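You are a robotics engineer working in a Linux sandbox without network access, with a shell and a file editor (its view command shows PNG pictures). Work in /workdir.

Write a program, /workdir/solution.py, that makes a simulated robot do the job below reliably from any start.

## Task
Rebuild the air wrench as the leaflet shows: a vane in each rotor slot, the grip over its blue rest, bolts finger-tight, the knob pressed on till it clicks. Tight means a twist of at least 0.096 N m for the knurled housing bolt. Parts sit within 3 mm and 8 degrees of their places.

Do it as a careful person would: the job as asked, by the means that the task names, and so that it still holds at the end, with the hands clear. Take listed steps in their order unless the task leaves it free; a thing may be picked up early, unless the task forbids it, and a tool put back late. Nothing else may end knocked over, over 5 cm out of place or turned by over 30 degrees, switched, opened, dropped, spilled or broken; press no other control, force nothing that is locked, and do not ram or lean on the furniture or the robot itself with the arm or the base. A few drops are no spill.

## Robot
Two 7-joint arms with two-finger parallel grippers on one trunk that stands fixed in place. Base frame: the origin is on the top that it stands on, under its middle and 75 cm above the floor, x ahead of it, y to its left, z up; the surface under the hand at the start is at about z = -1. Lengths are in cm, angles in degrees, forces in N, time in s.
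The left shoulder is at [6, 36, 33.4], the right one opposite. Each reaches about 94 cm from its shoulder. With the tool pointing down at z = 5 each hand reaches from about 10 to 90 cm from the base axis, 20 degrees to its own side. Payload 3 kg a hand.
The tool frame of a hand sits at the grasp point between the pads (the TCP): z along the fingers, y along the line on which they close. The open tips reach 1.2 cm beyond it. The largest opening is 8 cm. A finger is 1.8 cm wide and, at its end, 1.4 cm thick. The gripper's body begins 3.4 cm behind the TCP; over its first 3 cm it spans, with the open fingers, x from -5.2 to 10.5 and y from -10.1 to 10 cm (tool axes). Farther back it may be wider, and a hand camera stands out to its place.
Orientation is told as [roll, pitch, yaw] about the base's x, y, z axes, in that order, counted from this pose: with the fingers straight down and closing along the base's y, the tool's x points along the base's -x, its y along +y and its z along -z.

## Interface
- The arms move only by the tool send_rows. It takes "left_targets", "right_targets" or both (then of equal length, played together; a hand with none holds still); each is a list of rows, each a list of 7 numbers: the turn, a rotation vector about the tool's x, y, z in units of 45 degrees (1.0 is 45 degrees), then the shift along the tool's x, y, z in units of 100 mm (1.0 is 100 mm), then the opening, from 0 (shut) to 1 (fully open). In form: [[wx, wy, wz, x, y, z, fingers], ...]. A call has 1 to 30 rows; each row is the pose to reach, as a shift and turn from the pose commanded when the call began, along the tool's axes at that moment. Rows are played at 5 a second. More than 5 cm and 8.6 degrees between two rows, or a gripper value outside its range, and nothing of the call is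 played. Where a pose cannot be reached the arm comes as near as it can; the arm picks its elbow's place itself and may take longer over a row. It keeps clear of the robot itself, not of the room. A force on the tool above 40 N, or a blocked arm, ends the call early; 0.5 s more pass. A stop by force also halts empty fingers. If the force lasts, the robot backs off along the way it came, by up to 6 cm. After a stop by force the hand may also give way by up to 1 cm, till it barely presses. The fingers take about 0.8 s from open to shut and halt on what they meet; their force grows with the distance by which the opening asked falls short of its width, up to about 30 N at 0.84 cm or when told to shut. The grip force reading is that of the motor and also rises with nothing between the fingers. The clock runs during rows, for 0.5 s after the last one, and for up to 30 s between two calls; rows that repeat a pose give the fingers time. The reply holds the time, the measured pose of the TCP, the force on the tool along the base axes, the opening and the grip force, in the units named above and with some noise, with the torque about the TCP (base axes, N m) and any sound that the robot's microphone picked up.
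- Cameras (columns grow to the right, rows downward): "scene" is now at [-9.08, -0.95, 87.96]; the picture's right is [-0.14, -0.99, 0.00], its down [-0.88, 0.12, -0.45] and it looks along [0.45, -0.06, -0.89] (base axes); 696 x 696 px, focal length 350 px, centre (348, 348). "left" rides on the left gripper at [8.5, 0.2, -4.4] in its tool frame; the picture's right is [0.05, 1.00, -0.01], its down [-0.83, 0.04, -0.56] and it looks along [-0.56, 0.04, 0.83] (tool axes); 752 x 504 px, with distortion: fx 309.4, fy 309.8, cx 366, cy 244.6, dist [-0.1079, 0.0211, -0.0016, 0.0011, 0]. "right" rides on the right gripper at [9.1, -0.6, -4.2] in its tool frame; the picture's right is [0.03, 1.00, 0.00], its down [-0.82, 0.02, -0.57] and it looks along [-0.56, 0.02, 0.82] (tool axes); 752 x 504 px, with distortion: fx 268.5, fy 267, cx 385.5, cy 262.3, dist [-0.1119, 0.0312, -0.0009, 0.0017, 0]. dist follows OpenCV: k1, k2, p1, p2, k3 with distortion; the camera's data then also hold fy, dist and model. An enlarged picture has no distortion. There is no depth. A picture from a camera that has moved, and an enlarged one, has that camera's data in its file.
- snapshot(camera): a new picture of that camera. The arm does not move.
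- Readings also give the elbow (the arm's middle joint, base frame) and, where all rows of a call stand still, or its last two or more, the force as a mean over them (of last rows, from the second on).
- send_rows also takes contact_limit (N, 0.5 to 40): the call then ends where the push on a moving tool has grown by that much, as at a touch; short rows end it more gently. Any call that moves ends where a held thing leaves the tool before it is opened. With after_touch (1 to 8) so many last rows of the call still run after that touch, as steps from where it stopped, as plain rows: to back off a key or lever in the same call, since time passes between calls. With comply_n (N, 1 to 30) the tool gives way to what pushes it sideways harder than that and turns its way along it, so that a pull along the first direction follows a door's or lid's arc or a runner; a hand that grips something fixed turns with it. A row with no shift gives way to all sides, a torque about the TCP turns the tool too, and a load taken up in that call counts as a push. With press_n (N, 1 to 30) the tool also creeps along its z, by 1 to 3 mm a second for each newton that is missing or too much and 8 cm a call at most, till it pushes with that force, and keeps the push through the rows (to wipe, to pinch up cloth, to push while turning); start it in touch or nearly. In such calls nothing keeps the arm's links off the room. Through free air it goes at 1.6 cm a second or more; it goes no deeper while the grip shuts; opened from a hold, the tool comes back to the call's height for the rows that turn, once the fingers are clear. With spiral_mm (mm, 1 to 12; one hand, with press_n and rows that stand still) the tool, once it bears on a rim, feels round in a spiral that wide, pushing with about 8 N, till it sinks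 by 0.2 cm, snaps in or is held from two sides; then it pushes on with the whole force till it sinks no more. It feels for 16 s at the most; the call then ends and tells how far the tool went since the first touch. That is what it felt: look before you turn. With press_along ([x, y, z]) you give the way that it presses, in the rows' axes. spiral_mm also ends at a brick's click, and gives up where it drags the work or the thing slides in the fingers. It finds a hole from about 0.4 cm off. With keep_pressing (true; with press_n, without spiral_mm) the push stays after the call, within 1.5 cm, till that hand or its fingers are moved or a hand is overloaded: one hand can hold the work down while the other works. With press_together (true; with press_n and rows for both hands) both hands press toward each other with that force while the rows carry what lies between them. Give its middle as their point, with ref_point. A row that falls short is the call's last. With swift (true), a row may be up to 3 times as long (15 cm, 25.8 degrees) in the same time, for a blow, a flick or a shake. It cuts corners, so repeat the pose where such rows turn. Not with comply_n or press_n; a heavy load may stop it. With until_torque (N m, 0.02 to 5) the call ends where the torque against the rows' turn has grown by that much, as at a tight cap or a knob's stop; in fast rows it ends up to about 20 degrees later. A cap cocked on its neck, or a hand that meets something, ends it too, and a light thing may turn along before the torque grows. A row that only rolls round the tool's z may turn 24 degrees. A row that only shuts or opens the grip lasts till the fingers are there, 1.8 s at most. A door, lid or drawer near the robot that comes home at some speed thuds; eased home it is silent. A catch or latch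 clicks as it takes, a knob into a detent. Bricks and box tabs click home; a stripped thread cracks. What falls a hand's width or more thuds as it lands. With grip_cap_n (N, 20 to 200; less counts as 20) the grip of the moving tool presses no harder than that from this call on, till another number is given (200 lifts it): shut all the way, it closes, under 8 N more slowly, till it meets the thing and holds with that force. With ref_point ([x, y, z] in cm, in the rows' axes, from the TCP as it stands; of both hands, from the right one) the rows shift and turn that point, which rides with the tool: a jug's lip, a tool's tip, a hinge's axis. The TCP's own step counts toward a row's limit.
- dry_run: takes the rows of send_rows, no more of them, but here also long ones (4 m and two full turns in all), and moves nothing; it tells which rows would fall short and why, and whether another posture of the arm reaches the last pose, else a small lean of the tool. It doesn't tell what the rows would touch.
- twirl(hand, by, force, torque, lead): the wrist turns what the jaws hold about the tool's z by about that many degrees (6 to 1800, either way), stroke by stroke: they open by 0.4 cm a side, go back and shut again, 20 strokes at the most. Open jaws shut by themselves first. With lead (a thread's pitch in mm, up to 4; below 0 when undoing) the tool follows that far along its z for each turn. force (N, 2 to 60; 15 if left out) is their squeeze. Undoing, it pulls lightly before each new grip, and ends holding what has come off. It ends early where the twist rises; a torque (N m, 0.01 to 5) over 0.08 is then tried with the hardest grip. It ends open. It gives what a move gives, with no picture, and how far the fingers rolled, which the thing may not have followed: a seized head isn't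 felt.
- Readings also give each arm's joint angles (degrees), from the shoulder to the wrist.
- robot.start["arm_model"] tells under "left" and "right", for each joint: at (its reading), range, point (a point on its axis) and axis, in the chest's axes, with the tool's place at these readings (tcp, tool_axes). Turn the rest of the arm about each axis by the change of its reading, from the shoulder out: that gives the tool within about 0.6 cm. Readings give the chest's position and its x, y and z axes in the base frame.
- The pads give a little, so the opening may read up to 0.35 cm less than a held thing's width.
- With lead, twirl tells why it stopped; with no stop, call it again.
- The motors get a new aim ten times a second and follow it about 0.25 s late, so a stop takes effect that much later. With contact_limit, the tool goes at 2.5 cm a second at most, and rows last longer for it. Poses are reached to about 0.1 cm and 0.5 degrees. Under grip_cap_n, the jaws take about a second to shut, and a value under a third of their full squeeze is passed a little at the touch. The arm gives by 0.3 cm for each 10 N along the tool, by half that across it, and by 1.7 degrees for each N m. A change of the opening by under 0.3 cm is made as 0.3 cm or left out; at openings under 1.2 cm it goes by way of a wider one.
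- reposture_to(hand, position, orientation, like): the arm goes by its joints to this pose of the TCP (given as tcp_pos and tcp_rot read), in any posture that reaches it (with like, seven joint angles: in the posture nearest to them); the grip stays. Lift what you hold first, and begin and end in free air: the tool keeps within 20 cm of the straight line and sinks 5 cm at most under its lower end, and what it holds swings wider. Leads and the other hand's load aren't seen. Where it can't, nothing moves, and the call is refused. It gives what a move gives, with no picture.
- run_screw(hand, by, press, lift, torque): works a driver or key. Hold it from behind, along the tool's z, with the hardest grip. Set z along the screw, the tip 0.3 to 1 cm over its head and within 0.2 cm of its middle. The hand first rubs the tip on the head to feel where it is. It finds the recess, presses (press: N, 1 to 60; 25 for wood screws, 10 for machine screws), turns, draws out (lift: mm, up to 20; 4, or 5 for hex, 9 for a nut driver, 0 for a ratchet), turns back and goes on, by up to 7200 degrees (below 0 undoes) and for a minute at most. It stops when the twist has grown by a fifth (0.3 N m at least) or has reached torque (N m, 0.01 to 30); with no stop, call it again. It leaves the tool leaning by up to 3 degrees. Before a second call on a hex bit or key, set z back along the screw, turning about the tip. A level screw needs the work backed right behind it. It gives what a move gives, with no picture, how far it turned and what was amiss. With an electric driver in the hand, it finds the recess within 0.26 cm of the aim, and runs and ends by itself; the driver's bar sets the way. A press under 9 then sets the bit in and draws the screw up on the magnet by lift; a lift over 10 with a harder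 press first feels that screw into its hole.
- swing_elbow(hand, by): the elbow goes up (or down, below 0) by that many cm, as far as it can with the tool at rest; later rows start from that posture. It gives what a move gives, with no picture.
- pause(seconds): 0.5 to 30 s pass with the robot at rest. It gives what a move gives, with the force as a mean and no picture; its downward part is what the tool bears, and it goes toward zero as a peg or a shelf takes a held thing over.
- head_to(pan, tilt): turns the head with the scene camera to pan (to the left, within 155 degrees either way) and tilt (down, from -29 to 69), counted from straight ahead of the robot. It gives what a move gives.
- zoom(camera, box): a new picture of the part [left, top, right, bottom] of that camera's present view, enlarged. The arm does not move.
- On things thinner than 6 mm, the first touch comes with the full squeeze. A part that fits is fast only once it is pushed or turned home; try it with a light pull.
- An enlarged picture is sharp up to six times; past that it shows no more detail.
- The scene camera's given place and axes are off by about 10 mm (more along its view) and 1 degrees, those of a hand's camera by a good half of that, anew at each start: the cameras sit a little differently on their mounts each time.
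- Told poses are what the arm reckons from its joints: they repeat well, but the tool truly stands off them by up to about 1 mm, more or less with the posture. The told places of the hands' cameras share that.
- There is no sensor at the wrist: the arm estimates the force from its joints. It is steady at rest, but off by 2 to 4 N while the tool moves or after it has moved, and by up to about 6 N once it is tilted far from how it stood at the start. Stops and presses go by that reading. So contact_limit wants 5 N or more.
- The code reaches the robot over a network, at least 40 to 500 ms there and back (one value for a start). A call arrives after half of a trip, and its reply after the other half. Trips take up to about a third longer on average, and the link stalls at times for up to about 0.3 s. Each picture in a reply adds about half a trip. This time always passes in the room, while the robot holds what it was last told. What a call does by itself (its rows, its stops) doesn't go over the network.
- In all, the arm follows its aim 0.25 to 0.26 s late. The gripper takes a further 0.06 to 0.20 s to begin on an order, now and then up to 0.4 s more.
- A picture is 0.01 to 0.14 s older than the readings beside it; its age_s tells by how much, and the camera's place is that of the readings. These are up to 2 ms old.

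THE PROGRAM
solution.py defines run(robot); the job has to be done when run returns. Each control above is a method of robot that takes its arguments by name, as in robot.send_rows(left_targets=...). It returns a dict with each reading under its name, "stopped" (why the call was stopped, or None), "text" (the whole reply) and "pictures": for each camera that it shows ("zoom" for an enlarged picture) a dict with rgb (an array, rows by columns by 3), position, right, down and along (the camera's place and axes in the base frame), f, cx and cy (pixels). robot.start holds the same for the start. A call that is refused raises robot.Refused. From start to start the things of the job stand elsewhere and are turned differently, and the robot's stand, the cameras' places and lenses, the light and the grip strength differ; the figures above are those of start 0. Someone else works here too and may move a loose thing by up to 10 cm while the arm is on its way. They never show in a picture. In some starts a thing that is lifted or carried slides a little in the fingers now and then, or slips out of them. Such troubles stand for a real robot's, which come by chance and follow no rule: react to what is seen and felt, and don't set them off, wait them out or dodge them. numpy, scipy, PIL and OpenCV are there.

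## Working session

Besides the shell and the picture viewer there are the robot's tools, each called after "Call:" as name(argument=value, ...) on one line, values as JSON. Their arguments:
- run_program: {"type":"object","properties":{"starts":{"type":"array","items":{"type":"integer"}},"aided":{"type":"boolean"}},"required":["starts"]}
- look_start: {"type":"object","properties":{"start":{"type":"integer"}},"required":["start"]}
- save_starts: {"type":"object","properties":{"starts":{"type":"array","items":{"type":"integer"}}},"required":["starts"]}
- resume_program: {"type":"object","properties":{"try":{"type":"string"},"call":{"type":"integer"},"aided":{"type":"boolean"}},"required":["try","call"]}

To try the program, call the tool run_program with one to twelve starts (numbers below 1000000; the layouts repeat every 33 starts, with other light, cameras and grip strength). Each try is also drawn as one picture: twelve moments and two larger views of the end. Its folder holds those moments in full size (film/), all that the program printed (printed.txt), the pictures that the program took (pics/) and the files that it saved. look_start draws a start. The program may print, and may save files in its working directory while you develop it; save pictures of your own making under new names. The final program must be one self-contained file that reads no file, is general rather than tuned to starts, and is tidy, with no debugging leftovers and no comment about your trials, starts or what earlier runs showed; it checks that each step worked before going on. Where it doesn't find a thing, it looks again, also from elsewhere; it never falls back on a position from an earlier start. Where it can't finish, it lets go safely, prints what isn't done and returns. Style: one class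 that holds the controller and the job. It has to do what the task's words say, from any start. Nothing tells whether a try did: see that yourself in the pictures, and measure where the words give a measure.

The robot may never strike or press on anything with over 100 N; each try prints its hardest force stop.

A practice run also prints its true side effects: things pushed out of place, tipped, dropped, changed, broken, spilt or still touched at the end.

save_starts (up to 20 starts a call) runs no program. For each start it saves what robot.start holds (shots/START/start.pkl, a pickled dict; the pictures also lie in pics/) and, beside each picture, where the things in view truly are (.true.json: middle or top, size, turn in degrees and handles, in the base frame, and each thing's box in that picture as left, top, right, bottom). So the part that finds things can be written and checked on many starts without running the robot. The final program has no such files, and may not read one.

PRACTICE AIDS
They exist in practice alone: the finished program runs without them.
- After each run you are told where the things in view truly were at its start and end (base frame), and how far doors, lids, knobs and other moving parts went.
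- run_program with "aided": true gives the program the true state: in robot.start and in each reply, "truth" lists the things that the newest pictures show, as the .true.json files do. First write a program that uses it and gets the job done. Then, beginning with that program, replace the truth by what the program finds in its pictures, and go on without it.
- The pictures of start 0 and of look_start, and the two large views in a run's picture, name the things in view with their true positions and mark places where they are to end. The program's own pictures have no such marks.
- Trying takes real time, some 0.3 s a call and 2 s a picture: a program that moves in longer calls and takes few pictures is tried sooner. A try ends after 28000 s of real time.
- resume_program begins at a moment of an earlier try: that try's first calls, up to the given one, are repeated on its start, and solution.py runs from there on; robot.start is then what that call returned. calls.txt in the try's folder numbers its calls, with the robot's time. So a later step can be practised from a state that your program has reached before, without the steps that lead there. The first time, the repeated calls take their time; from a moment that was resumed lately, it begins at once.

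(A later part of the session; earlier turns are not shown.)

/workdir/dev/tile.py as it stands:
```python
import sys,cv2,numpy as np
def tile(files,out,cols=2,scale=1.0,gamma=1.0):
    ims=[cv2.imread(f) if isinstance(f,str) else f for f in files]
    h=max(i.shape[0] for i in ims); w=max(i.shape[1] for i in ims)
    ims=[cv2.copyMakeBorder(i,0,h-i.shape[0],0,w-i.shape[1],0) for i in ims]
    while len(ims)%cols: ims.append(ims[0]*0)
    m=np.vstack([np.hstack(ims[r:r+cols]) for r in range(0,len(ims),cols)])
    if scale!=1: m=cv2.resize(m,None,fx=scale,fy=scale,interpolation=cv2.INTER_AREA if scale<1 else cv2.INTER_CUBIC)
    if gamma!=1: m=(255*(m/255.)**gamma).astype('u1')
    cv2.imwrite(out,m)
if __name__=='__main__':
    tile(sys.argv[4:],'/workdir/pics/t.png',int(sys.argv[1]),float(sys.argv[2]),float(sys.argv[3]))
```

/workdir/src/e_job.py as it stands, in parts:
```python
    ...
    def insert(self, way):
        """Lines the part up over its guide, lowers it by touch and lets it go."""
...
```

Call:
run_program(starts=[0,4])

```text
start 0: the program ran to its end; ended at 200 s after 102 calls; force stops 0; side effects: none; picture: runs/012_start0/film.png
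truly, at the start (base frame, cm): motor bearing middle [46.7, -7.4, -0.6], turned 27.0 degrees; brass front plate middle [11.9, 19.6, -0.6], turned 41.0 degrees; slotted rotor middle [16.6, -8.5, 3.1], turned -165.0 degrees; dark motor cylinder middle [33.9, 19.8, 1.2], turned 50.0 degrees; silver rear plate middle [44.1, -22.0, -0.2], turned -133.0 degrees; motor bearing middle [12.1, 3.9, -0.6], turned -154.0 degrees; teal wrench housing middle [46.3, -42.9, 1.8], turned 119.0 degrees; black back cover middle [29.1, 29.2, 0.3], turned -3.0 degrees; knurled housing bolt middle [25.1, -32.1, 3.9], turned -91.0 degrees; knurled housing bolt middle [25.1, -36.1, 3.9], turned -91.0 degrees; knurled housing bolt middle [25.0, -40.1, 3.9], turned -91.0 degrees; red power knob middle [46.8, 14.2, -0.2], turned 126.0 degrees; leaflet middle [64.3, -6.3, 11.9], turned -84.0 degrees
truly, at the end (base frame, cm): motor bearing middle [36.4, -8.7, 5.2], turned -34.0 degrees; dowel pin middle [22.1, -27.4, 2.3], turned -106.0 degrees; brass front plate middle [11.9, 19.6, -0.6], turned 41.0 degrees; slotted rotor middle [16.6, -8.5, 3.1], turned -165.0 degrees; dark motor cylinder middle [33.9, 19.8, 1.2], turned 50.0 degrees; silver rear plate middle [44.1, -22.0, -0.2], turned -133.0 degrees; motor bearing middle [12.1, 3.9, -0.6], turned -154.0 degrees; teal wrench housing middle [46.3, -42.9, 1.8], turned 119.0 degrees; black back cover middle [29.1, 29.2, 0.3], turned -3.0 degrees; red power knob middle [46.8, 14.2, -0.2], turned 126.0 degrees
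EXC

start 4: the program ran to its end; ended at 221 s after 147 calls; force stops 0; side effects: wrench dowel is still touched; picture: runs/012_start4/film.png
truly, at the start (base frame, cm): motor bearing middle [19.6, 14.8, 0.0], turned 13.0 degrees; brass front plate middle [33.3, 29.9, 0.0], turned 168.0 degrees; slotted rotor middle [47.7, -23.1, 3.6], turned 26.0 degrees; dark motor cylinder middle [19.0, 27.3, 1.8], turned 43.0 degrees; silver rear plate middle [44.6, -3.5, 0.4], turned 34.0 degrees; motor bearing middle [45.7, 9.3, 0.0], turned 80.0 degrees; teal wrench housing middle [37.7, -35.3, 2.9], turned -55.0 degrees; black back cover middle [47.2, -12.6, 0.9], turned 175.0 degrees; knurled housing bolt middle [25.0, -34.5, 4.5], turned -87.0 degrees; knurled housing bolt middle [25.3, -38.5, 4.5], turned -87.0 degrees; knurled housing bolt middle [25.5, -42.5, 4.5], turned -87.0 degrees; red power knob middle [39.8, 13.1, 0.4], turned 165.0 degrees; leaflet middle [60.8, 6.5, 12.5], turned -85.0 degrees
truly, at the end (base frame, cm): motor bearing middle [19.6, 14.8, 0.0], turned 13.0 degrees; dowel pin middle [34.6, -12.7, 9.8], turned -173.0 degrees; brass front plate middle [33.3, 29.9, 0.0], turned 168.0 degrees; slotted rotor middle [47.7, -23.1, 3.6], turned 26.0 degrees; dark motor cylinder middle [19.0, 27.3, 1.8], turned 43.0 degrees; rotor vane middle [21.5, 4.7, 2.3], turned 3.0 degrees; rotor vane middle [21.7, 1.2, 2.3], turned 3.0 degrees; rotor vane middle [21.9, -2.3, 2.3], turned 3.0 degrees; rotor vane middle [22.2, -5.8, 2.3], turned 3.0 degrees; rotor vane middle [22.4, -9.3, 2.3], turned 3.0 degrees; rotor vane middle [22.6, -12.8, 2.3], turned 3.0 degrees; silver rear plate middle [44.6, -3.5, 0.4], turned 34.0 degrees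; motor bearing middle [34.5, -10.3, 5.7], turned -17.0 degrees; teal wrench housing middle [37.7, -35.3, 2.9], turned -55.0 degrees; black back cover middle [47.2, -12.6, 0.9], turned 175.0 degrees; knurled housing bolt middle [25.0, -34.5, 4.5], turned -87.0 degrees
EXC
```

```bash
cd /workdir/runs; cut -c1-420 012_start0/log.txt | grep -v '^    ' | head -60
```

```text
[1 0s]    head_to right {'pan': 0, 'tilt': 64} [50.79, -31.87, 32.68] F [-0.1, 0.0, 0.1] gap 8.0 None 
[31 51s] calibrated right (-0.01,-0.04,-0.21|-0.0,0.5,-0.3) nose (36.384,-8.678,5.143|y-90.9 l0.0) 0.68
[52 93s] calibrated left (0.39,-0.60,0.95|0.5,-0.1,-0.1) nose (36.388,-8.705,5.176|y-90.8 l0.0) 0.75
[54 100s] find_parts 9 False hou(43.1,-37.2,-0.3|y118.6 l9.8)0.82 cov(28.6,29.4,-0.9|y-2.9 l0.2)0.58 cyl(33.8,19.9,-0.9|y49.8 l0.5)0.74 fro(11.8,19.7,-0.9|y41.1 l0.5)0.72 rea(44.0,-22.0,-0.9|y-133.0 l0.3)0.65 bea(12.0,3.9,-0.9|y0.0 l0.1)0.63 bea(46.7,-7.4,-0.9|y-0.0 l0.0)0.53 kno(46.8,14.3,-0.9|y0.0 l0.2)0.59 rot(16.5,-8.5,-0.9|y44.9 l0.7)0.47
[60 117s] find_parts 10 False van(25.2,-6.6,-0.3|y31.1 l0.1)0.45 van(24.5,3.7,-0.3|y-179.4 l1.2)0.41 van(24.4,-10.3,-0.3|y-2.0 l0.1)0.40 van(25.5,-3.1,-0.3|y20.3 l0.7)0.39 van(24.6,7.2,-0.3|y1.9 l0.3)0.39 van(24.5,0.2,-0.3|y-1.7 l0.9)0.38 pin(22.2,-27.5,-0.9|y0.0 l1.1)0.46
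[68 136s] find_parts 3 False bol(24.9,-32.0,-0.9|y-0.0 l2.7)0.42 bol(24.8,-40.0,-0.9|y-0.0 l2.5)0.35 bol(25.0,-36.0,-0.9|y-0.1 l1.9)0.35
[68 136s] scene mount (0.18,-1.17,-0.28|0.2,-0.9,-1.5) missing []
[68 136s] ===== bearing 0 wall 98
[72 142s] plan bearing (46.67,-7.41,-0.89|y-0.0 l0.0) left cost 5.9 w2.8 pick (46.7,-7.4,0.8|y-40.0 l0.0) put (36.4,-8.7,5.7|y-100.8 l0.0) lift 0.65
[75 151s] close True (46.72,-7.43,-0.89|y-0.0 l0.0) chg (0.05,-0.02,0.01|0.0,-0.1,-0.0) sup 0.69
[77 153s]    send_rows left {'contact_limit': 7} [46.69, -7.46, 0.77] F [-0.6, 2.7, 1.9] gap 3.7 None 
[84 168s]    send_rows left {'contact_limit': 7} [36.41, -8.69, 7.63] F [-0.2, 1.2, 2.6] gap 2.65 None 
[86 170s] load chg (-0.00,0.02,-0.02|-0.1,-0.3,0.0) tip [ 0.    0.02 -0.02] sup 0.61 nose 0.61 (0.02,-0.00,0.02| (0.02,-0.02,0.00|
[90 176s]    send_rows left {'contact_limit': 7} [36.39, -8.73, 6.48] F [-0.1, 1.6, 4.1] gap 2.65 None 
[90 178s] let go at (0.06,0.03,-0.37|y30.1 l0.2) F [-0.1, 1.6, 4.1]
[95 183s] SEATED bearing (0.07,-0.02,0.74|-0.2,-0.6,-0.0) in nose (0.07,0.02,-0.36|y30.0 l0.7) sup 0.67
[95 183s] ===== pin 1 wall 129
[99 191s] plan pin (22.16,-27.54,-0.89|y0.0 l1.1) left cost 1.7 w0.4 pick (22.1,-27.4,5.5|y160.0 l1.1) put (36.4,-11.1,10.3|y179.2 l0.0) lift 0.00
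[102 199s] close False (22.16,-27.54,-0.89|y0.0 l1.1) chg (0.00,-0.00,0.00|-0.0,-0.0,-0.0) sup 0.46
[102 199s] Traceback (most recent call last):
  File "solution.py", line 1365, in run
  File "solution.py", line 1360, in _test
  File "solution.py", line 1318, in new
  File "solution.py", line 1256, in install
  File "solution.py", line 1146, in pick_up
LookupError: the pin is not where it was

[102 199s] END wall 138 cpu 23
```

```bash
cd /workdir/runs; cut -c1-230 012_start4/log.txt | grep -v '^    ' | tail -n +9 | head -44; cd 012_start0; rm -f /workdir/pics/t.png; python3 - <<'E'
import sys,glob,cv2,numpy as np; sys.path.insert(0,'/workdir/dev')
from tile import tile
g=lambda p: cv2.imread(sorted(glob.glob(p))[0])
a=g('o0060*'); a=cv2.resize(a,(752,int(752*a.shape[0]/a.shape[1]))); a=cv2.copyMakeBorder(a,0,503-a.shape[0],0,0,0)
tile([g('o*loadb*'),np.hstack([a,g('o*closepin*')]),g('../012_start4/o*loadpin*')],'/workdir/pics/t.png',1,.85)
E
```

```text
[72 119s] plan bearing (45.70,9.20,-0.37|y-0.0 l0.1) left cost 3.4 w2.8 pick (45.7,9.2,1.3|y-10.0 l0.1) put (34.4,-10.4,6.3|y-106.4 l0.0) lift 0.65
[75 125s] close True (45.64,9.20,-0.37|y-0.0 l0.1) chg (-0.06,-0.00,-0.00|-0.2,-0.0,-0.0) sup 0.64
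[77 127s]    send_rows left {'contact_limit': 7} [45.71, 9.19, 1.27] F [0.3, -0.5, 1.2] gap 4.3 None 
[83 139s]    send_rows left {'contact_limit': 7} [34.36, -10.39, 8.16] F [-1.8, -0.4, 0.4] gap 2.67 None 
[85 140s] load chg (0.02,-0.01,-0.07|-0.2,0.0,-0.0) tip [ 0.02 -0.01 -0.07] sup 0.69 nose 0.65 (-0.02,-0.02,0.03 (0.05,0.01,-0.06|
[93 149s]    send_rows left {'contact_limit': 7} [34.44, -10.37, 7.03] F [-0.5, -0.6, 0.4] gap 2.67 None 
[93 151s] let go at (-0.01,0.02,-0.40|y-10.0 l0.2) F [-0.5, -0.6, 0.4]
[98 155s] SEATED bearing (-0.00,0.03,0.73|0.2,-0.4,0.0) in nose (0.00,0.03,-0.37|y-10.0 l0.5) sup 0.72
[98 155s] ===== pin 1 wall 117
[102 161s] plan pin (24.57,-30.46,-0.37|y0.0 l1.0) left cost 1.8 w0.4 pick (24.6,-30.5,6.0|y-99.9 l9.2) put (34.6,-12.8,10.8|y173.6 l10.0) lift 0.00
[104 165s] close True (24.57,-30.54,-0.34|y-0.5 l1.0) chg (0.00,-0.08,0.03|-0.6,-1.2,-0.5) sup 0.68
[106 166s]    send_rows left {'contact_limit': 7} [24.47, -30.52, 6.04] F [0.4, -0.3, 0.2] gap 1.98 None 
[113 181s]    send_rows left {'contact_limit': 7} [34.59, -12.89, 12.82] F [1.6, 0.8, 0.5] gap 0.33 None 
[115 183s] load chg (-0.02,0.04,-0.06|-0.0,0.6,-0.1) tip [-0.08  0.03 -0.05] sup 0.58 nose 0.82 (0.02,-0.04,0.00| (0.05,0.00,-0.06|
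[121 190s]    send_rows left {'contact_limit': 7} [34.66, -12.85, 11.66] F [0.9, 1.9, 5.2] gap 0.33 None 
[122 192s]    send_rows left {'contact_limit': 7} [34.68, -12.79, 11.34] F [0.6, -0.1, -2.3] gap 0.33 stopped in row 3 (left hand): the force on the tool changed by as much as was asked; the commanded pose now li 
[124 194s]    send_rows left {'contact_limit': 7} [34.65, -12.8, 13.04] F [0.3, 1.0, -0.1] gap 0.33 None 
[126 196s] load chg (0.02,0.01,0.01|0.3,0.9,-0.1) tip [-0.08  0.05  0.03] sup 0.61 nose 0.82 (0.04,-0.02,-0.01 (0.05,0.00,-0.07|
[129 198s]    send_rows left {'contact_limit': 7} [34.68, -12.83, 11.65] F [-1.3, 1.3, 4.5] gap 0.33 None 
[130 200s]    send_rows left {'contact_limit': 7} [34.73, -12.79, 11.31] F [1.8, 0.9, -1.3] gap 0.33 stopped in row 4 (left hand): the force on the tool changed by as much as was asked; the commanded pose now li 
[132 203s]    send_rows left {'contact_limit': 7} [34.6, -12.8, 13.07] F [0.0, 1.1, -0.5] gap 0.33 None 
[134 204s] load chg (0.01,-0.01,0.00|-0.2,0.6,-0.1) tip [-0.05 -0.03  0.01] sup 0.62 nose 0.82 (0.03,-0.01,-0.01 (0.05,0.00,-0.07|
[137 207s]    send_rows left {'contact_limit': 7} [34.66, -12.85, 11.66] F [-0.4, 0.5, 0.5] gap 0.33 stopped in row 8 (left hand): the force on the tool changed by as much as was asked; the commanded pose now li 
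[139 211s]    send_rows left {'contact_limit': 7} [34.68, -12.82, 12.91] F [0.4, 0.9, -2.0] gap 0.33 None 
[141 212s] load chg (-0.02,0.00,-0.01|-0.0,-0.1,-0.1) tip [-0.01 -0.   -0.02] sup 0.62 nose 0.82 (0.03,-0.04,-0.00 (0.05,0.00,-0.06|
[145 216s]    send_rows left {'contact_limit': 7} [34.67, -12.84, 11.66] F [0.2, 1.8, 4.5] gap 0.33 None 
[146 218s]    send_rows left {'contact_limit': 7} [34.72, -12.88, 11.41] F [-1.4, 2.5, -0.9] gap 0.33 stopped in row 3 (left hand): the force on the tool changed by as much as was asked; the commanded pose now li 
[147 221s] Traceback (most recent call last):
  File "solution.py", line 1365, in run
  File "solution.py", line 1360, in _test
  File "solution.py", line 1318, in new
  File "solution.py", line 1261, in install
  File "solution.py", line 1229, in insert
RuntimeError: the pin does not go in

[147 221s] END wall 179 cpu 25
```

View /workdir/pics/t.png

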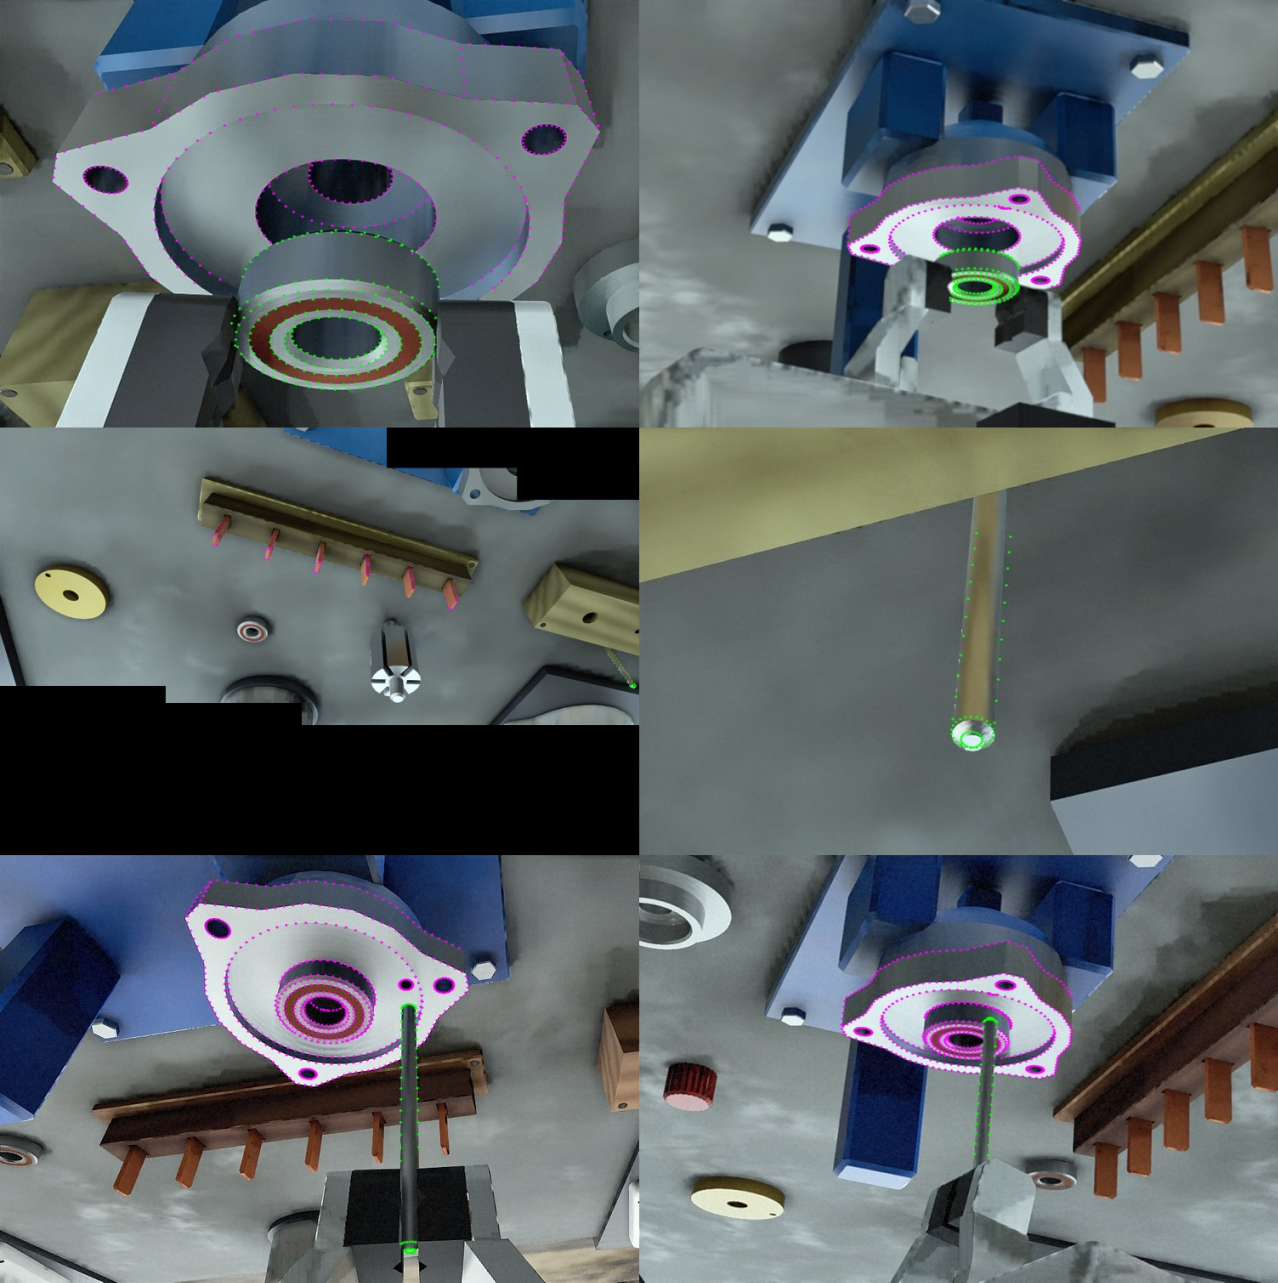

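```bash
cd /workdir; ls; wc -l src/*.py dev/*.py
```

```text
dev
mont.py
pics
runs
shots
solution.py
src
start0
tab.py
   165 src/a_geometry.py
   202 src/b_parts.py
   347 src/c_vision.py
   296 src/d_robot.py
   260 src/e_job.py
    61 dev/base0.py
    15 dev/build.py
   118 dev/geo.py
    85 dev/hooks.py
    32 dev/lib.py
    14 dev/m1.py
    32 dev/m2.py
    35 dev/m3.py
    18 dev/m4.py
     8 dev/m5.py
    23 dev/m6.py
    12 dev/st.py
    13 dev/t1.py
    27 dev/t2.py
    23 dev/t3.py
    12 dev/tile.py
    11 dev/x1.py
     5 dev/x2.py
  1814 total
```

```bash
cd /workdir; cat src/a_geometry.py src/b_parts.py
```

```text
"""Rebuilds the air wrench in the order of its leaflet.

Every part is known by its shape. The shapes are found in the pictures by their edges, picked up
with a grip that suits both the bench and the seat, measured again in the hand by two cameras,
lowered by touch and looked at once more. Lengths are in cm, angles in degrees.
"""
import re
from types import SimpleNamespace as Record

import cv2
import numpy as np
from numpy.linalg import inv, norm
from scipy.ndimage import gaussian_filter1d
from scipy.optimize import least_squares
from scipy.spatial.transform import Rotation


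# ---------------------------------------------------------------- poses

def pose(x=0.0, y=0.0, z=0.0, yaw=0.0, pitch=0.0, roll=0.0):
    T = np.eye(4)
    T[:3, :3] = Rotation.from_euler('xyz', [roll, pitch, yaw], degrees=True).as_matrix()
    T[:3, 3] = x, y, z
    return T


def twist(shift, turn):
    T = pose(*shift)
    T[:3, :3] = Rotation.from_rotvec(np.radians(turn)).as_matrix()
    return T


def turn_of(T):
    return np.degrees(Rotation.from_matrix(T[..., :3, :3]).as_rotvec())


def yaw_of(T):
    return np.degrees(np.arctan2(T[..., 1, 0] - T[..., 0, 1], T[..., 0, 0] + T[..., 1, 1]))


def lean_of(T):
    return np.degrees(np.arccos(np.clip(T[..., 2, 2], -1, 1)))


def wrap(angle, period=360):
    return (angle + period / 2) % period - period / 2


def raised(T, height):
    T = T.copy()
    T[..., 2, 3] += height
    return T


def between(A, B, share):
    step = inv(A) @ B
    return A @ twist(share * step[:3, 3], share * turn_of(step))


def apply(T, points):
    points = np.asarray(points, float)
    if T.ndim == 2:
        return points @ T[:3, :3].T + T[:3, 3]
    return points @ T[:, :3, :3].transpose(0, 2, 1) + T[:, None, :3, 3]


def unit(v):
    return v / (norm(v, axis=-1, keepdims=True) + 1e-12)


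def polar(radius, angle):
    return radius * np.cos(np.radians(angle)), radius * np.sin(np.radians(angle))


# ---------------------------------------------------------------- shapes
# A shape tells which points lie in it and lists its edges as rows of point, direction and
# radius. A row with a radius lies on an axis and stands for the outline of the drum around it.

def circle(radius, z, at=(0, 0)):
    x, y = polar(1, np.linspace(0, 360, int(20 + 18 * radius), endpoint=False))
    return np.c_[at[0] + radius * x, at[1] + radius * y, z + 0 * x, -y, x, 0 * x, 0 * x]


def line(a, b, radius=0.0):
    a, b = np.array(a, float), np.array(b, float)
    count = int(2 + norm(b - a) / 0.35)
    points = a + (np.arange(count)[:, None] + 0.5) / count * (b - a)
    return np.c_[points, np.tile([*unit(b - a), radius], (count, 1))]


def lathe(*profile, at=(0, 0)):
    """A turned shape, from (radius, z) pairs that run upward."""
    radii, heights = np.array(profile, float).T
    edges = [circle(r, z, at) for r, z in profile]
    for (r, low), (r_next, high) in zip(profile, profile[1:]):
        if r == r_next:
            edges += [line((*at, low), (*at, high), side * r) for side in (-1, 1)]

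    def has(P):
        return (P[:, 0] - at[0]) ** 2 + (P[:, 1] - at[1]) ** 2 < np.interp(P[:, 2], heights, radii, 0, 0) ** 2
    return Record(has=has, edges=np.vstack(edges))


def prism(outline, low, high, frame=np.eye(4)):
    outline = np.array(outline, float)
    corner, grain = outline.min(0) - 0.1, np.ptp(outline, axis=0).max() / 1500
    stencil = np.zeros(((outline.max(0) + 0.1 - corner) / grain).astype(int)[::-1], np.uint8)
    cv2.fillPoly(stencil, [((outline - corner) / grain).astype(np.int32)], 1)
    edges = np.vstack([line(*ends) for a, b in zip(outline, np.roll(outline, -1, 0))
                       for ends in (((*a, low), (*b, low)), ((*a, high), (*b, high)), ((*a, low), (*a, high)))])
    edges[:, :6] = np.c_[apply(frame, edges[:, :3]), edges[:, 3:6] @ frame[:3, :3].T]

    def has(P):
        P = apply(inv(frame), P)
        u, v = np.clip((P[:, :2] - corner) / grain, 0, np.array(stencil.shape[::-1]) - 1).astype(int).T
        return (stencil[v, u] > 0) & (P[:, 2] >= low) & (P[:, 2] <= high)
    return Record(has=has, edges=edges)


def box(x0, x1, y0, y1, z0, z1):
    return prism([(x0, y0), (x1, y0), (x1, y1), (x0, y1)], z0, z1)


def solid(add=(), cut=(), paint=(), rough=()):
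    """Joins shapes. Painted lines count as edges; rough shapes take up room but give no edges."""
    corners = np.vstack([s.edges[:, :3] for s in (*add, *rough)])
    low, high = corners.min(0) - 0.2, corners.max(0) + 0.2

    def has(points):
        inside = ((points > low) & (points < high)).all(-1)
        P = points[inside]
        filled = np.any([s.has(P) for s in (*add, *rough)], 0)
        for s in cut:
            filled &= ~s.has(P)
        inside[inside] = filled
        return inside

    edges = np.vstack([np.zeros((0, 7))] + [s.edges for s in (*add, *cut)])
    a = unit(np.cross(edges[:, 3:6], (0.31, 0.17, 0.93)))
    b = np.cross(edges[:, 3:6], a)
    x, y = polar(0.02, np.arange(0, 360, 10)[:, None, None])
    filled = has(edges[:, :3] + x * a + y * b).mean(0)
    sharp = (filled > 0.1) & (filled < 0.92) & (abs(filled - 0.5) > 0.07)
    grid = np.stack(np.meshgrid(*(np.arange(p, q, 0.17) for p, q in zip(low, high))), -1)
    full = has(grid)
    skin = full & ~np.all([np.roll(full, s, axis) for s in (-1, 1) for axis in range(3)], 0)
    return Record(has=has, edges=np.vstack([edges[sharp | (edges[:, 6] != 0)], *paint]),
                  skin=np.vstack([grid[skin], edges[sharp, :3]]))


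def seen_edges(shape, T, eye, hiders=(), every=1):
    """The edge points of a shape at T that can be seen from the eye, with their directions."""
    edges = shape.edges[::every]
    own_eye = apply(inv(T), eye)
    out = unit(np.cross(edges[:, 3:6], own_eye - edges[:, :3])) * np.sign(edges[:, 6:])
    P = edges[:, :3] + abs(edges[:, 6:]) * out
    seen = (edges[:, 6] == 0) | (shape.has(P - 0.02 * out) & ~shape.has(P + 0.02 * out))
    steps = np.r_[0.04, 0.08, np.arange(0.13, 2, 0.1), np.arange(2, 13, 0.25)][:, None, None]
    seen &= ~shape.has(P + steps * unit(own_eye - P)).any(0)
    P, directions = apply(T, P[seen]), edges[seen, 3:6] @ T[:3, :3].T
    for other in hiders:
        Q, other_eye = apply(inv(other.pose), P), apply(inv(other.pose), eye)
        seen = ~other.kind.shape.has(Q + steps[4:] * unit(other_eye - Q)).any(0)
        P, directions = P[seen], directions[seen]
    return P, directions


# ---------------------------------------------------------------- the parts

def chamfered(radius, low, high, chamfer, at=(0, 0)):
    ends = radius - chamfer
    return lathe((ends, low), (radius, low + abs(chamfer)), (radius, high - abs(chamfer)), (ends, high), at=at)


def drum(radius, low, high, at=(0, 0)):
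    return lathe((radius, low), (radius, high), at=at)


def ring(radius, z):
    return circle(radius, z)[::2, :3]


def lying(radius, length):
    return pose(-length / 2, 0, radius, pitch=90)


def kind(name, shape, colours, period=0, rests=(), roughness=0.0):
    """period: the turn after which the part looks the same again, 0 if it is round."""
    return Record(name=name, shape=shape, colours=colours, period=period, rests=[np.eye(4), *rests],
                  roughness=roughness, height=shape.skin[:, 2].max())


PIN_AT = (2.42, 0)
BOLTS_AT = [polar(3.555, a) for a in (0, 120, 240)]
LOBES = [polar(4.25 if abs(a) < 5 else 3.41, a + third)
         for third in (0, 120, 240) for a in (-4.4, 4.4, 22.2, 41, 60, 79, 97.8)]
SLOTTED = [apply(pose(yaw=a), (x, y, 0))[:2] for a in range(0, 360, 60)
           for x, y in [(1.988, -0.218), (0.862, -0.218), (0.862, 0.218), (1.988, 0.218), polar(2, 22), polar(2, 38)]]
NOSE_HEIGHT = 6.07
HOLDER_HEIGHT = 3.1

NOSE = kind('nose', solid(
    [prism(LOBES, -1.1, 0)],
    [drum(2.85, -0.3, 0), drum(1.42, -1.1, -0.3), drum(0.7, -4, -1.1), drum(0.207, -1.3, -0.3, PIN_AT),
     *(drum(0.29, -1.1, 0, at) for at in BOLTS_AT)],
    rough=[drum(2.6, -5.3, -1.1), box(-14.6, 5.2, -5.2, 5.2, -6.07, -5.2), box(-2.5, 2.5, -4.3, 4.3, -5.3, -2.5),
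           box(-13.2, -10.8, -1.7, 1.7, -5.3, 2), *(drum(0.7, -5.3, -4.8, (x, y)) for x in (-13.4, 4) for y in (-4, 4))]),
    dict(steel=ring(2.2, -0.3), blue=[(x, y, -5.3) for x in (-9.5, -8, -6.5) for y in (-3.5, 0, 3.5)]), period=360)
NOSE.rests = [pose(z=NOSE_HEIGHT)]

PIN = kind('pin', solid([chamfered(0.2, 0, 6.6, 0.1)]), dict(steel=[(0, 0, z) for z in (5, 5.5, 6, 6.5)]),
           rests=[lying(0.2, 6.6)])
BEARING = kind('bearing', solid([chamfered(1.4, 0, 0.8, 0.083)], [chamfered(0.6, 0, 0.8, -0.083)],
                                paint=[circle(0.87, 0.81), circle(1.136, 0.81)]),
               dict(red=ring(1, 0.8), steel=ring(0.3, 0.8)))
FRONT = kind('front plate', solid([drum(2.8, 0, 0.8)], [drum(0.636, 0, 0.8), drum(0.22, 0, 0.8, PIN_AT)]),
             dict(yellow=ring(1.8, 0.8)), period=360)
ROTOR = kind('rotor', solid([prism(SLOTTED, 2.15, 6.45), chamfered(0.585, 0, 8.05, 0.18)]),
             dict(steel=ring(1.5, 6.45)), period=60, rests=[lying(2, 8.05) @ pose(yaw=a) for a in (0, 30)])
CYLINDER = kind('cylinder', solid([drum(2.8, 0, 4.4)], [drum(2.27, 0, 4.4, (-0.22, 0)), drum(0.224, 0, 4.4, PIN_AT)]),
                dict(dark=ring(1.5, 4.4)), period=360, rests=[lying(2.8, 4.4)])
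VANE = kind('vane', solid([prism([(x * side, z) for side in (1, -1) for x, z in
                                  [(0.4, 0), (0.5, 0.1), (0.5, 4.2), (0.4, 4.3)][::side]], -0.125, 0.125, pose(roll=90))]),
            dict(red=[(x, 0, z) for x in (-0.25, 0, 0.25) for z in (3.6, 4.2)]), period=180,
            rests=[pose(0, 2.15, 0.125, roll=90)])
REAR = kind('rear plate', solid(
    [drum(2.8, 0, 0.8), drum(1.85, 0.8, 1.6)],
    [lathe((1.42, 0.8), (1.42, 1.5), (1.52, 1.6)), drum(0.636, 0, 0.8), drum(0.221, 0, 0.8, PIN_AT)]),
    dict(steel=ring(2.3, 0.8)), period=360)
HOUSING = kind('housing', solid(
    [prism(LOBES, 0, 6.6)], [drum(2.83, 0, 6.6), *(drum(0.275, 0, 6.6, at) for at in BOLTS_AT)],
    rough=[box(-6.3, -3.3, -1.5, 1.5, 1, 5.3), box(-14, -6.3, -1.8, 1.8, 1.9, 5.4), box(-16.6, -14, -0.7, 0.7, 2.9, 4.3)]),
    dict(teal=ring(3.1, 6.6), dark=[(x, 0, 4.2) for x in (-8, -9.5, -11, -12.5)]), period=360)
HOUSING.rests = [pose(z=0.3, pitch=-5)]
COVER = kind('cover', solid(
    [prism(LOBES, 0, 0.6), lathe((1.3, 0.6), (1.3, 1.5), (1.2, 1.6)), lathe((0.4, 1.6), (0.4, 2.45), (0.285, 2.6))],
    [drum(0.289, 0, 0.6, at) for at in BOLTS_AT]), dict(dark=ring(2.6, 0.6)), period=120)
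BOLT = kind('bolt', solid([chamfered(0.24, 0, 8.4, 0.1), chamfered(0.68, 8.25, 9.75, 0.1)]),
            dict(steel=ring(0.3, 9.6)), rests=[pose(-4.9, 0, 0.24, pitch=87)])
KNOB = kind('knob', solid([lathe((1.173, 0), (1.173, 1.43), (1.03, 1.6))]), dict(red=[*ring(0.7, 1.6), *ring(0.2, 1.6)]),
            rests=[lying(1.2, 1.6)], roughness=0.2)
VANE.rests[0] = pose(z=0.55)
THIN = PIN, BOLT, VANE

BASE_PLATES = kind('base plates', solid(
    rough=[box(-4, 15.9, y, y + 20, -1, 0.1) for y in (-46, 26)],
    paint=[line((15.9, 26 * side, 0), (x, y * side, 0)) for side in (-1, 1) for x, y in ((0, 26), (15.9, 40))]), {})


# ---------------------------------------------------------------- the hands and their grips
# A hand's frame has z up the wrist, the fingers closing along y and the camera on the side of -x.

TOOL_AXES = np.array([-1, 1, -1])
FINGER = kind('finger', solid(rough=[prism([(0, -1.2), (1.45, -1.2), (1.6, 0.6), (2.7, 2.6), (2.7, 3.4), (0, 3.4)],
                                           -0.92, 0.92, pose(yaw=90, roll=90))]), {})
PALM = kind('palm', solid(rough=[
    prism([(-2, 3.4), (2, 3.4), (3.2, 6.4), (3.2, 10.5), (-3.2, 10.5), (-3.2, 6.4)], -10.3, 10.3, pose(roll=90)),
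    box(2, 5.3, -1.8, 1.8, 3.9, 10)]), {})


def thinned(points, grain):
    """One point for each cell of that size: the lowest."""
    points = points[np.argsort(points[:, 2])]
    return points[np.unique((points / grain).round(), axis=0, return_index=True)[1]]


def lattice(xs, ys, zs):
    return np.stack(np.meshgrid(xs, ys, zs), -1).reshape(-1, 3)


FINGER_POINTS = np.array([(x, y, z) for x in np.linspace(-0.9, 0.9, 7) for z in np.arange(-1.2, 3.4, 0.4)
                          for y in np.linspace(0, np.interp(z, (-1.2, 0.6, 2.6), (1.45, 1.6, 2.7)), 6)])
PALM_POINTS = np.vstack([thinned(PALM.shape.skin[PALM.shape.skin[:, 2] < 9.5], 0.6),
                         lattice(np.arange(-11.8, -7, 0.6), np.arange(-3, 3.1, 0.6), (3.4, 6, 9)),
                         *(circle(5.8, z)[::4, :3] for z in range(10, 34, 3))])


def finger_points(gap):
    one = FINGER_POINTS + (0, gap / 2, 0)
    return np.vstack([one, one * (1, -1, 1)])


def grip(at, width, bite, yaws=None, cost=0.0):
    """A pinch about a point of the part, which lies `bite` above the fingertips."""
    return Record(at=at, width=width, bite=bite, yaws=yaws, cost=cost, opening=max(width + 0.9, 1.4))


def handling(kind, entry, drop, *grips):
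    """entry: how far over its seat the part meets its guide; drop: from how high it may be let go."""
    kind.entry, kind.drop, kind.grips = entry, drop, grips


handling(PIN, 1.1, 0.2, grip((0, 0, 5.95), 0.4, 0.75))
handling(BEARING, 0.9, 0.66, grip((0, 0, 0.62), 2.8, 0.17))
handling(FRONT, 5.6, 0.7, grip((0, 0, 0.55), 5.6, 0.25))
handling(ROTOR, 4.8, 0.3, grip((0, 0, 5.6), 4, 0.8), grip((0, 0, 7.5), 1.17, 0.7, cost=0.5),
         grip((0, 0, 4.3), 4, 0.8, cost=0.5), grip((0, 0, 1.0), 1.17, 0.7, cost=1))
handling(CYLINDER, 4.8, 0.3, grip((0, 0, 3.6), 5.6, 0.8))
handling(VANE, 4.4, 3.2, *(grip((x, 0, 3.85), 0.25, 0.45, (0, 180)) for x in (-0.4, 0.4)),
         grip((0, 0, 3.9), 1, 0.1, (90, 270), cost=4))
handling(REAR, 1.5, 0.3, grip((0, 0, 1.27), 3.7, 0.33), grip((0, 0, 0.52), 5.6, 0.28, cost=0.3))
handling(HOUSING, 6.5, 0.2, grip((-4.9, 0, 4.4), 3, 0.9, (180,)), grip((-4.9, 0, 4.4), 3, 0.9, (0,), cost=6))
handling(COVER, 0.1, 0.1, grip((0, 0, 1.2), 2.6, 0.4))
handling(BOLT, 8.3, 2.0, grip((0, 0, 9.15), 1.38, 0.6))
handling(KNOB, 1.0, 0.5, grip((0, 0, 1.0), 2.35, 0.6))


def holds(part):
    """All ways in which a hand fits on the part, as poses of the hand in the part's frame."""
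    level = 0 if lean_of(part.pose) < 20 else np.degrees(np.arctan2(part.pose[2, 1], part.pose[2, 0]))
    ways = []
    for g in part.kind.grips:
        bulk = np.vstack([finger_points(g.width + 0.3), PALM_POINTS[::3] - (0, 0, 0.3)])
        for tilt in (0, 10, -10, 20, -20, 30, -30, 45, -45, 55, -55, 70, -70, 90, -90, 110, -110):
            to_corner = -0.4 * np.sign(tilt) if g.bite < 0.35 and abs(tilt) < 60 else 0
            for yaw in g.yaws or level + np.arange(0, 360, 10):
                T = pose(*g.at, yaw, tilt) @ pose(to_corner, 0, 1.2 - g.bite)
                if not part.kind.shape.has(apply(T, bulk)).any():
                    ways.append(Record(grip=g, tilt=tilt, yaw=yaw, pose=T))
    return ways


def standoff(grasp):
    return raised(grasp @ pose(z=4), 2)


def wrist_state(hand, H):
    """How far the wrist is from the shoulder, and the yaw that the last joint has in mid-range."""
    up = H[..., :3, 2]
    flange = H[..., :3, 3] + 21 * up - hand.shoulder
    wrist = flange - 8.8 * unit(flange - (flange * up).sum(-1, keepdims=True) * up)
    return norm(wrist, axis=-1), np.degrees(np.arctan2(flange[..., 1], flange[..., 0])) - 45 * hand.side


def strain(hand, H):
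    """How awkward poses are for an arm; infinite where they are out of its reach."""
    span, easy_yaw = wrist_state(hand, H)
    swing = abs(wrap(yaw_of(H) - easy_yaw))
    cost = (swing / 135) ** 4 + (span - np.clip(span, 28, 64)) ** 2 / 25 + (lean_of(H) / 28) ** 2
    return np.where((span > 22.3) & (span < 70.5) & (swing < 156), cost, np.inf)


# ---------------------------------------------------------------- heights over the bench

MAP_CORNER, MAP_CELL, MAP_SIZE = np.array([-20, -90]), 0.15, (720, 1200)
MARGINS = 0, 0.4, 0.9, 1.6


def map_cells(points):
    cells = np.clip((points[..., :2] - MAP_CORNER) / MAP_CELL, 0, np.array(MAP_SIZE) - 1).astype(int)
    return cells[..., 0], cells[..., 1]


def stamp(heights, points):
    np.maximum.at(heights, map_cells(points), points[:, 2])


def shortfall(heights, poses, points):
    """By how much each pose has to rise before all its points are above the map."""
    P = apply(poses, points)
    return (heights[map_cells(P)] - P[..., 2]).max(-1)


def hand_shortfalls(relief, poses, gap):
    """The same for a whole hand: with no margin to the sides, a small one and a wide one."""
    return np.array([np.maximum(shortfall(relief[k], poses, finger_points(gap)),
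                                shortfall(relief[k + 1], poses, PALM_POINTS) + 0.2 + 0.3 * k) for k in range(3)])
```

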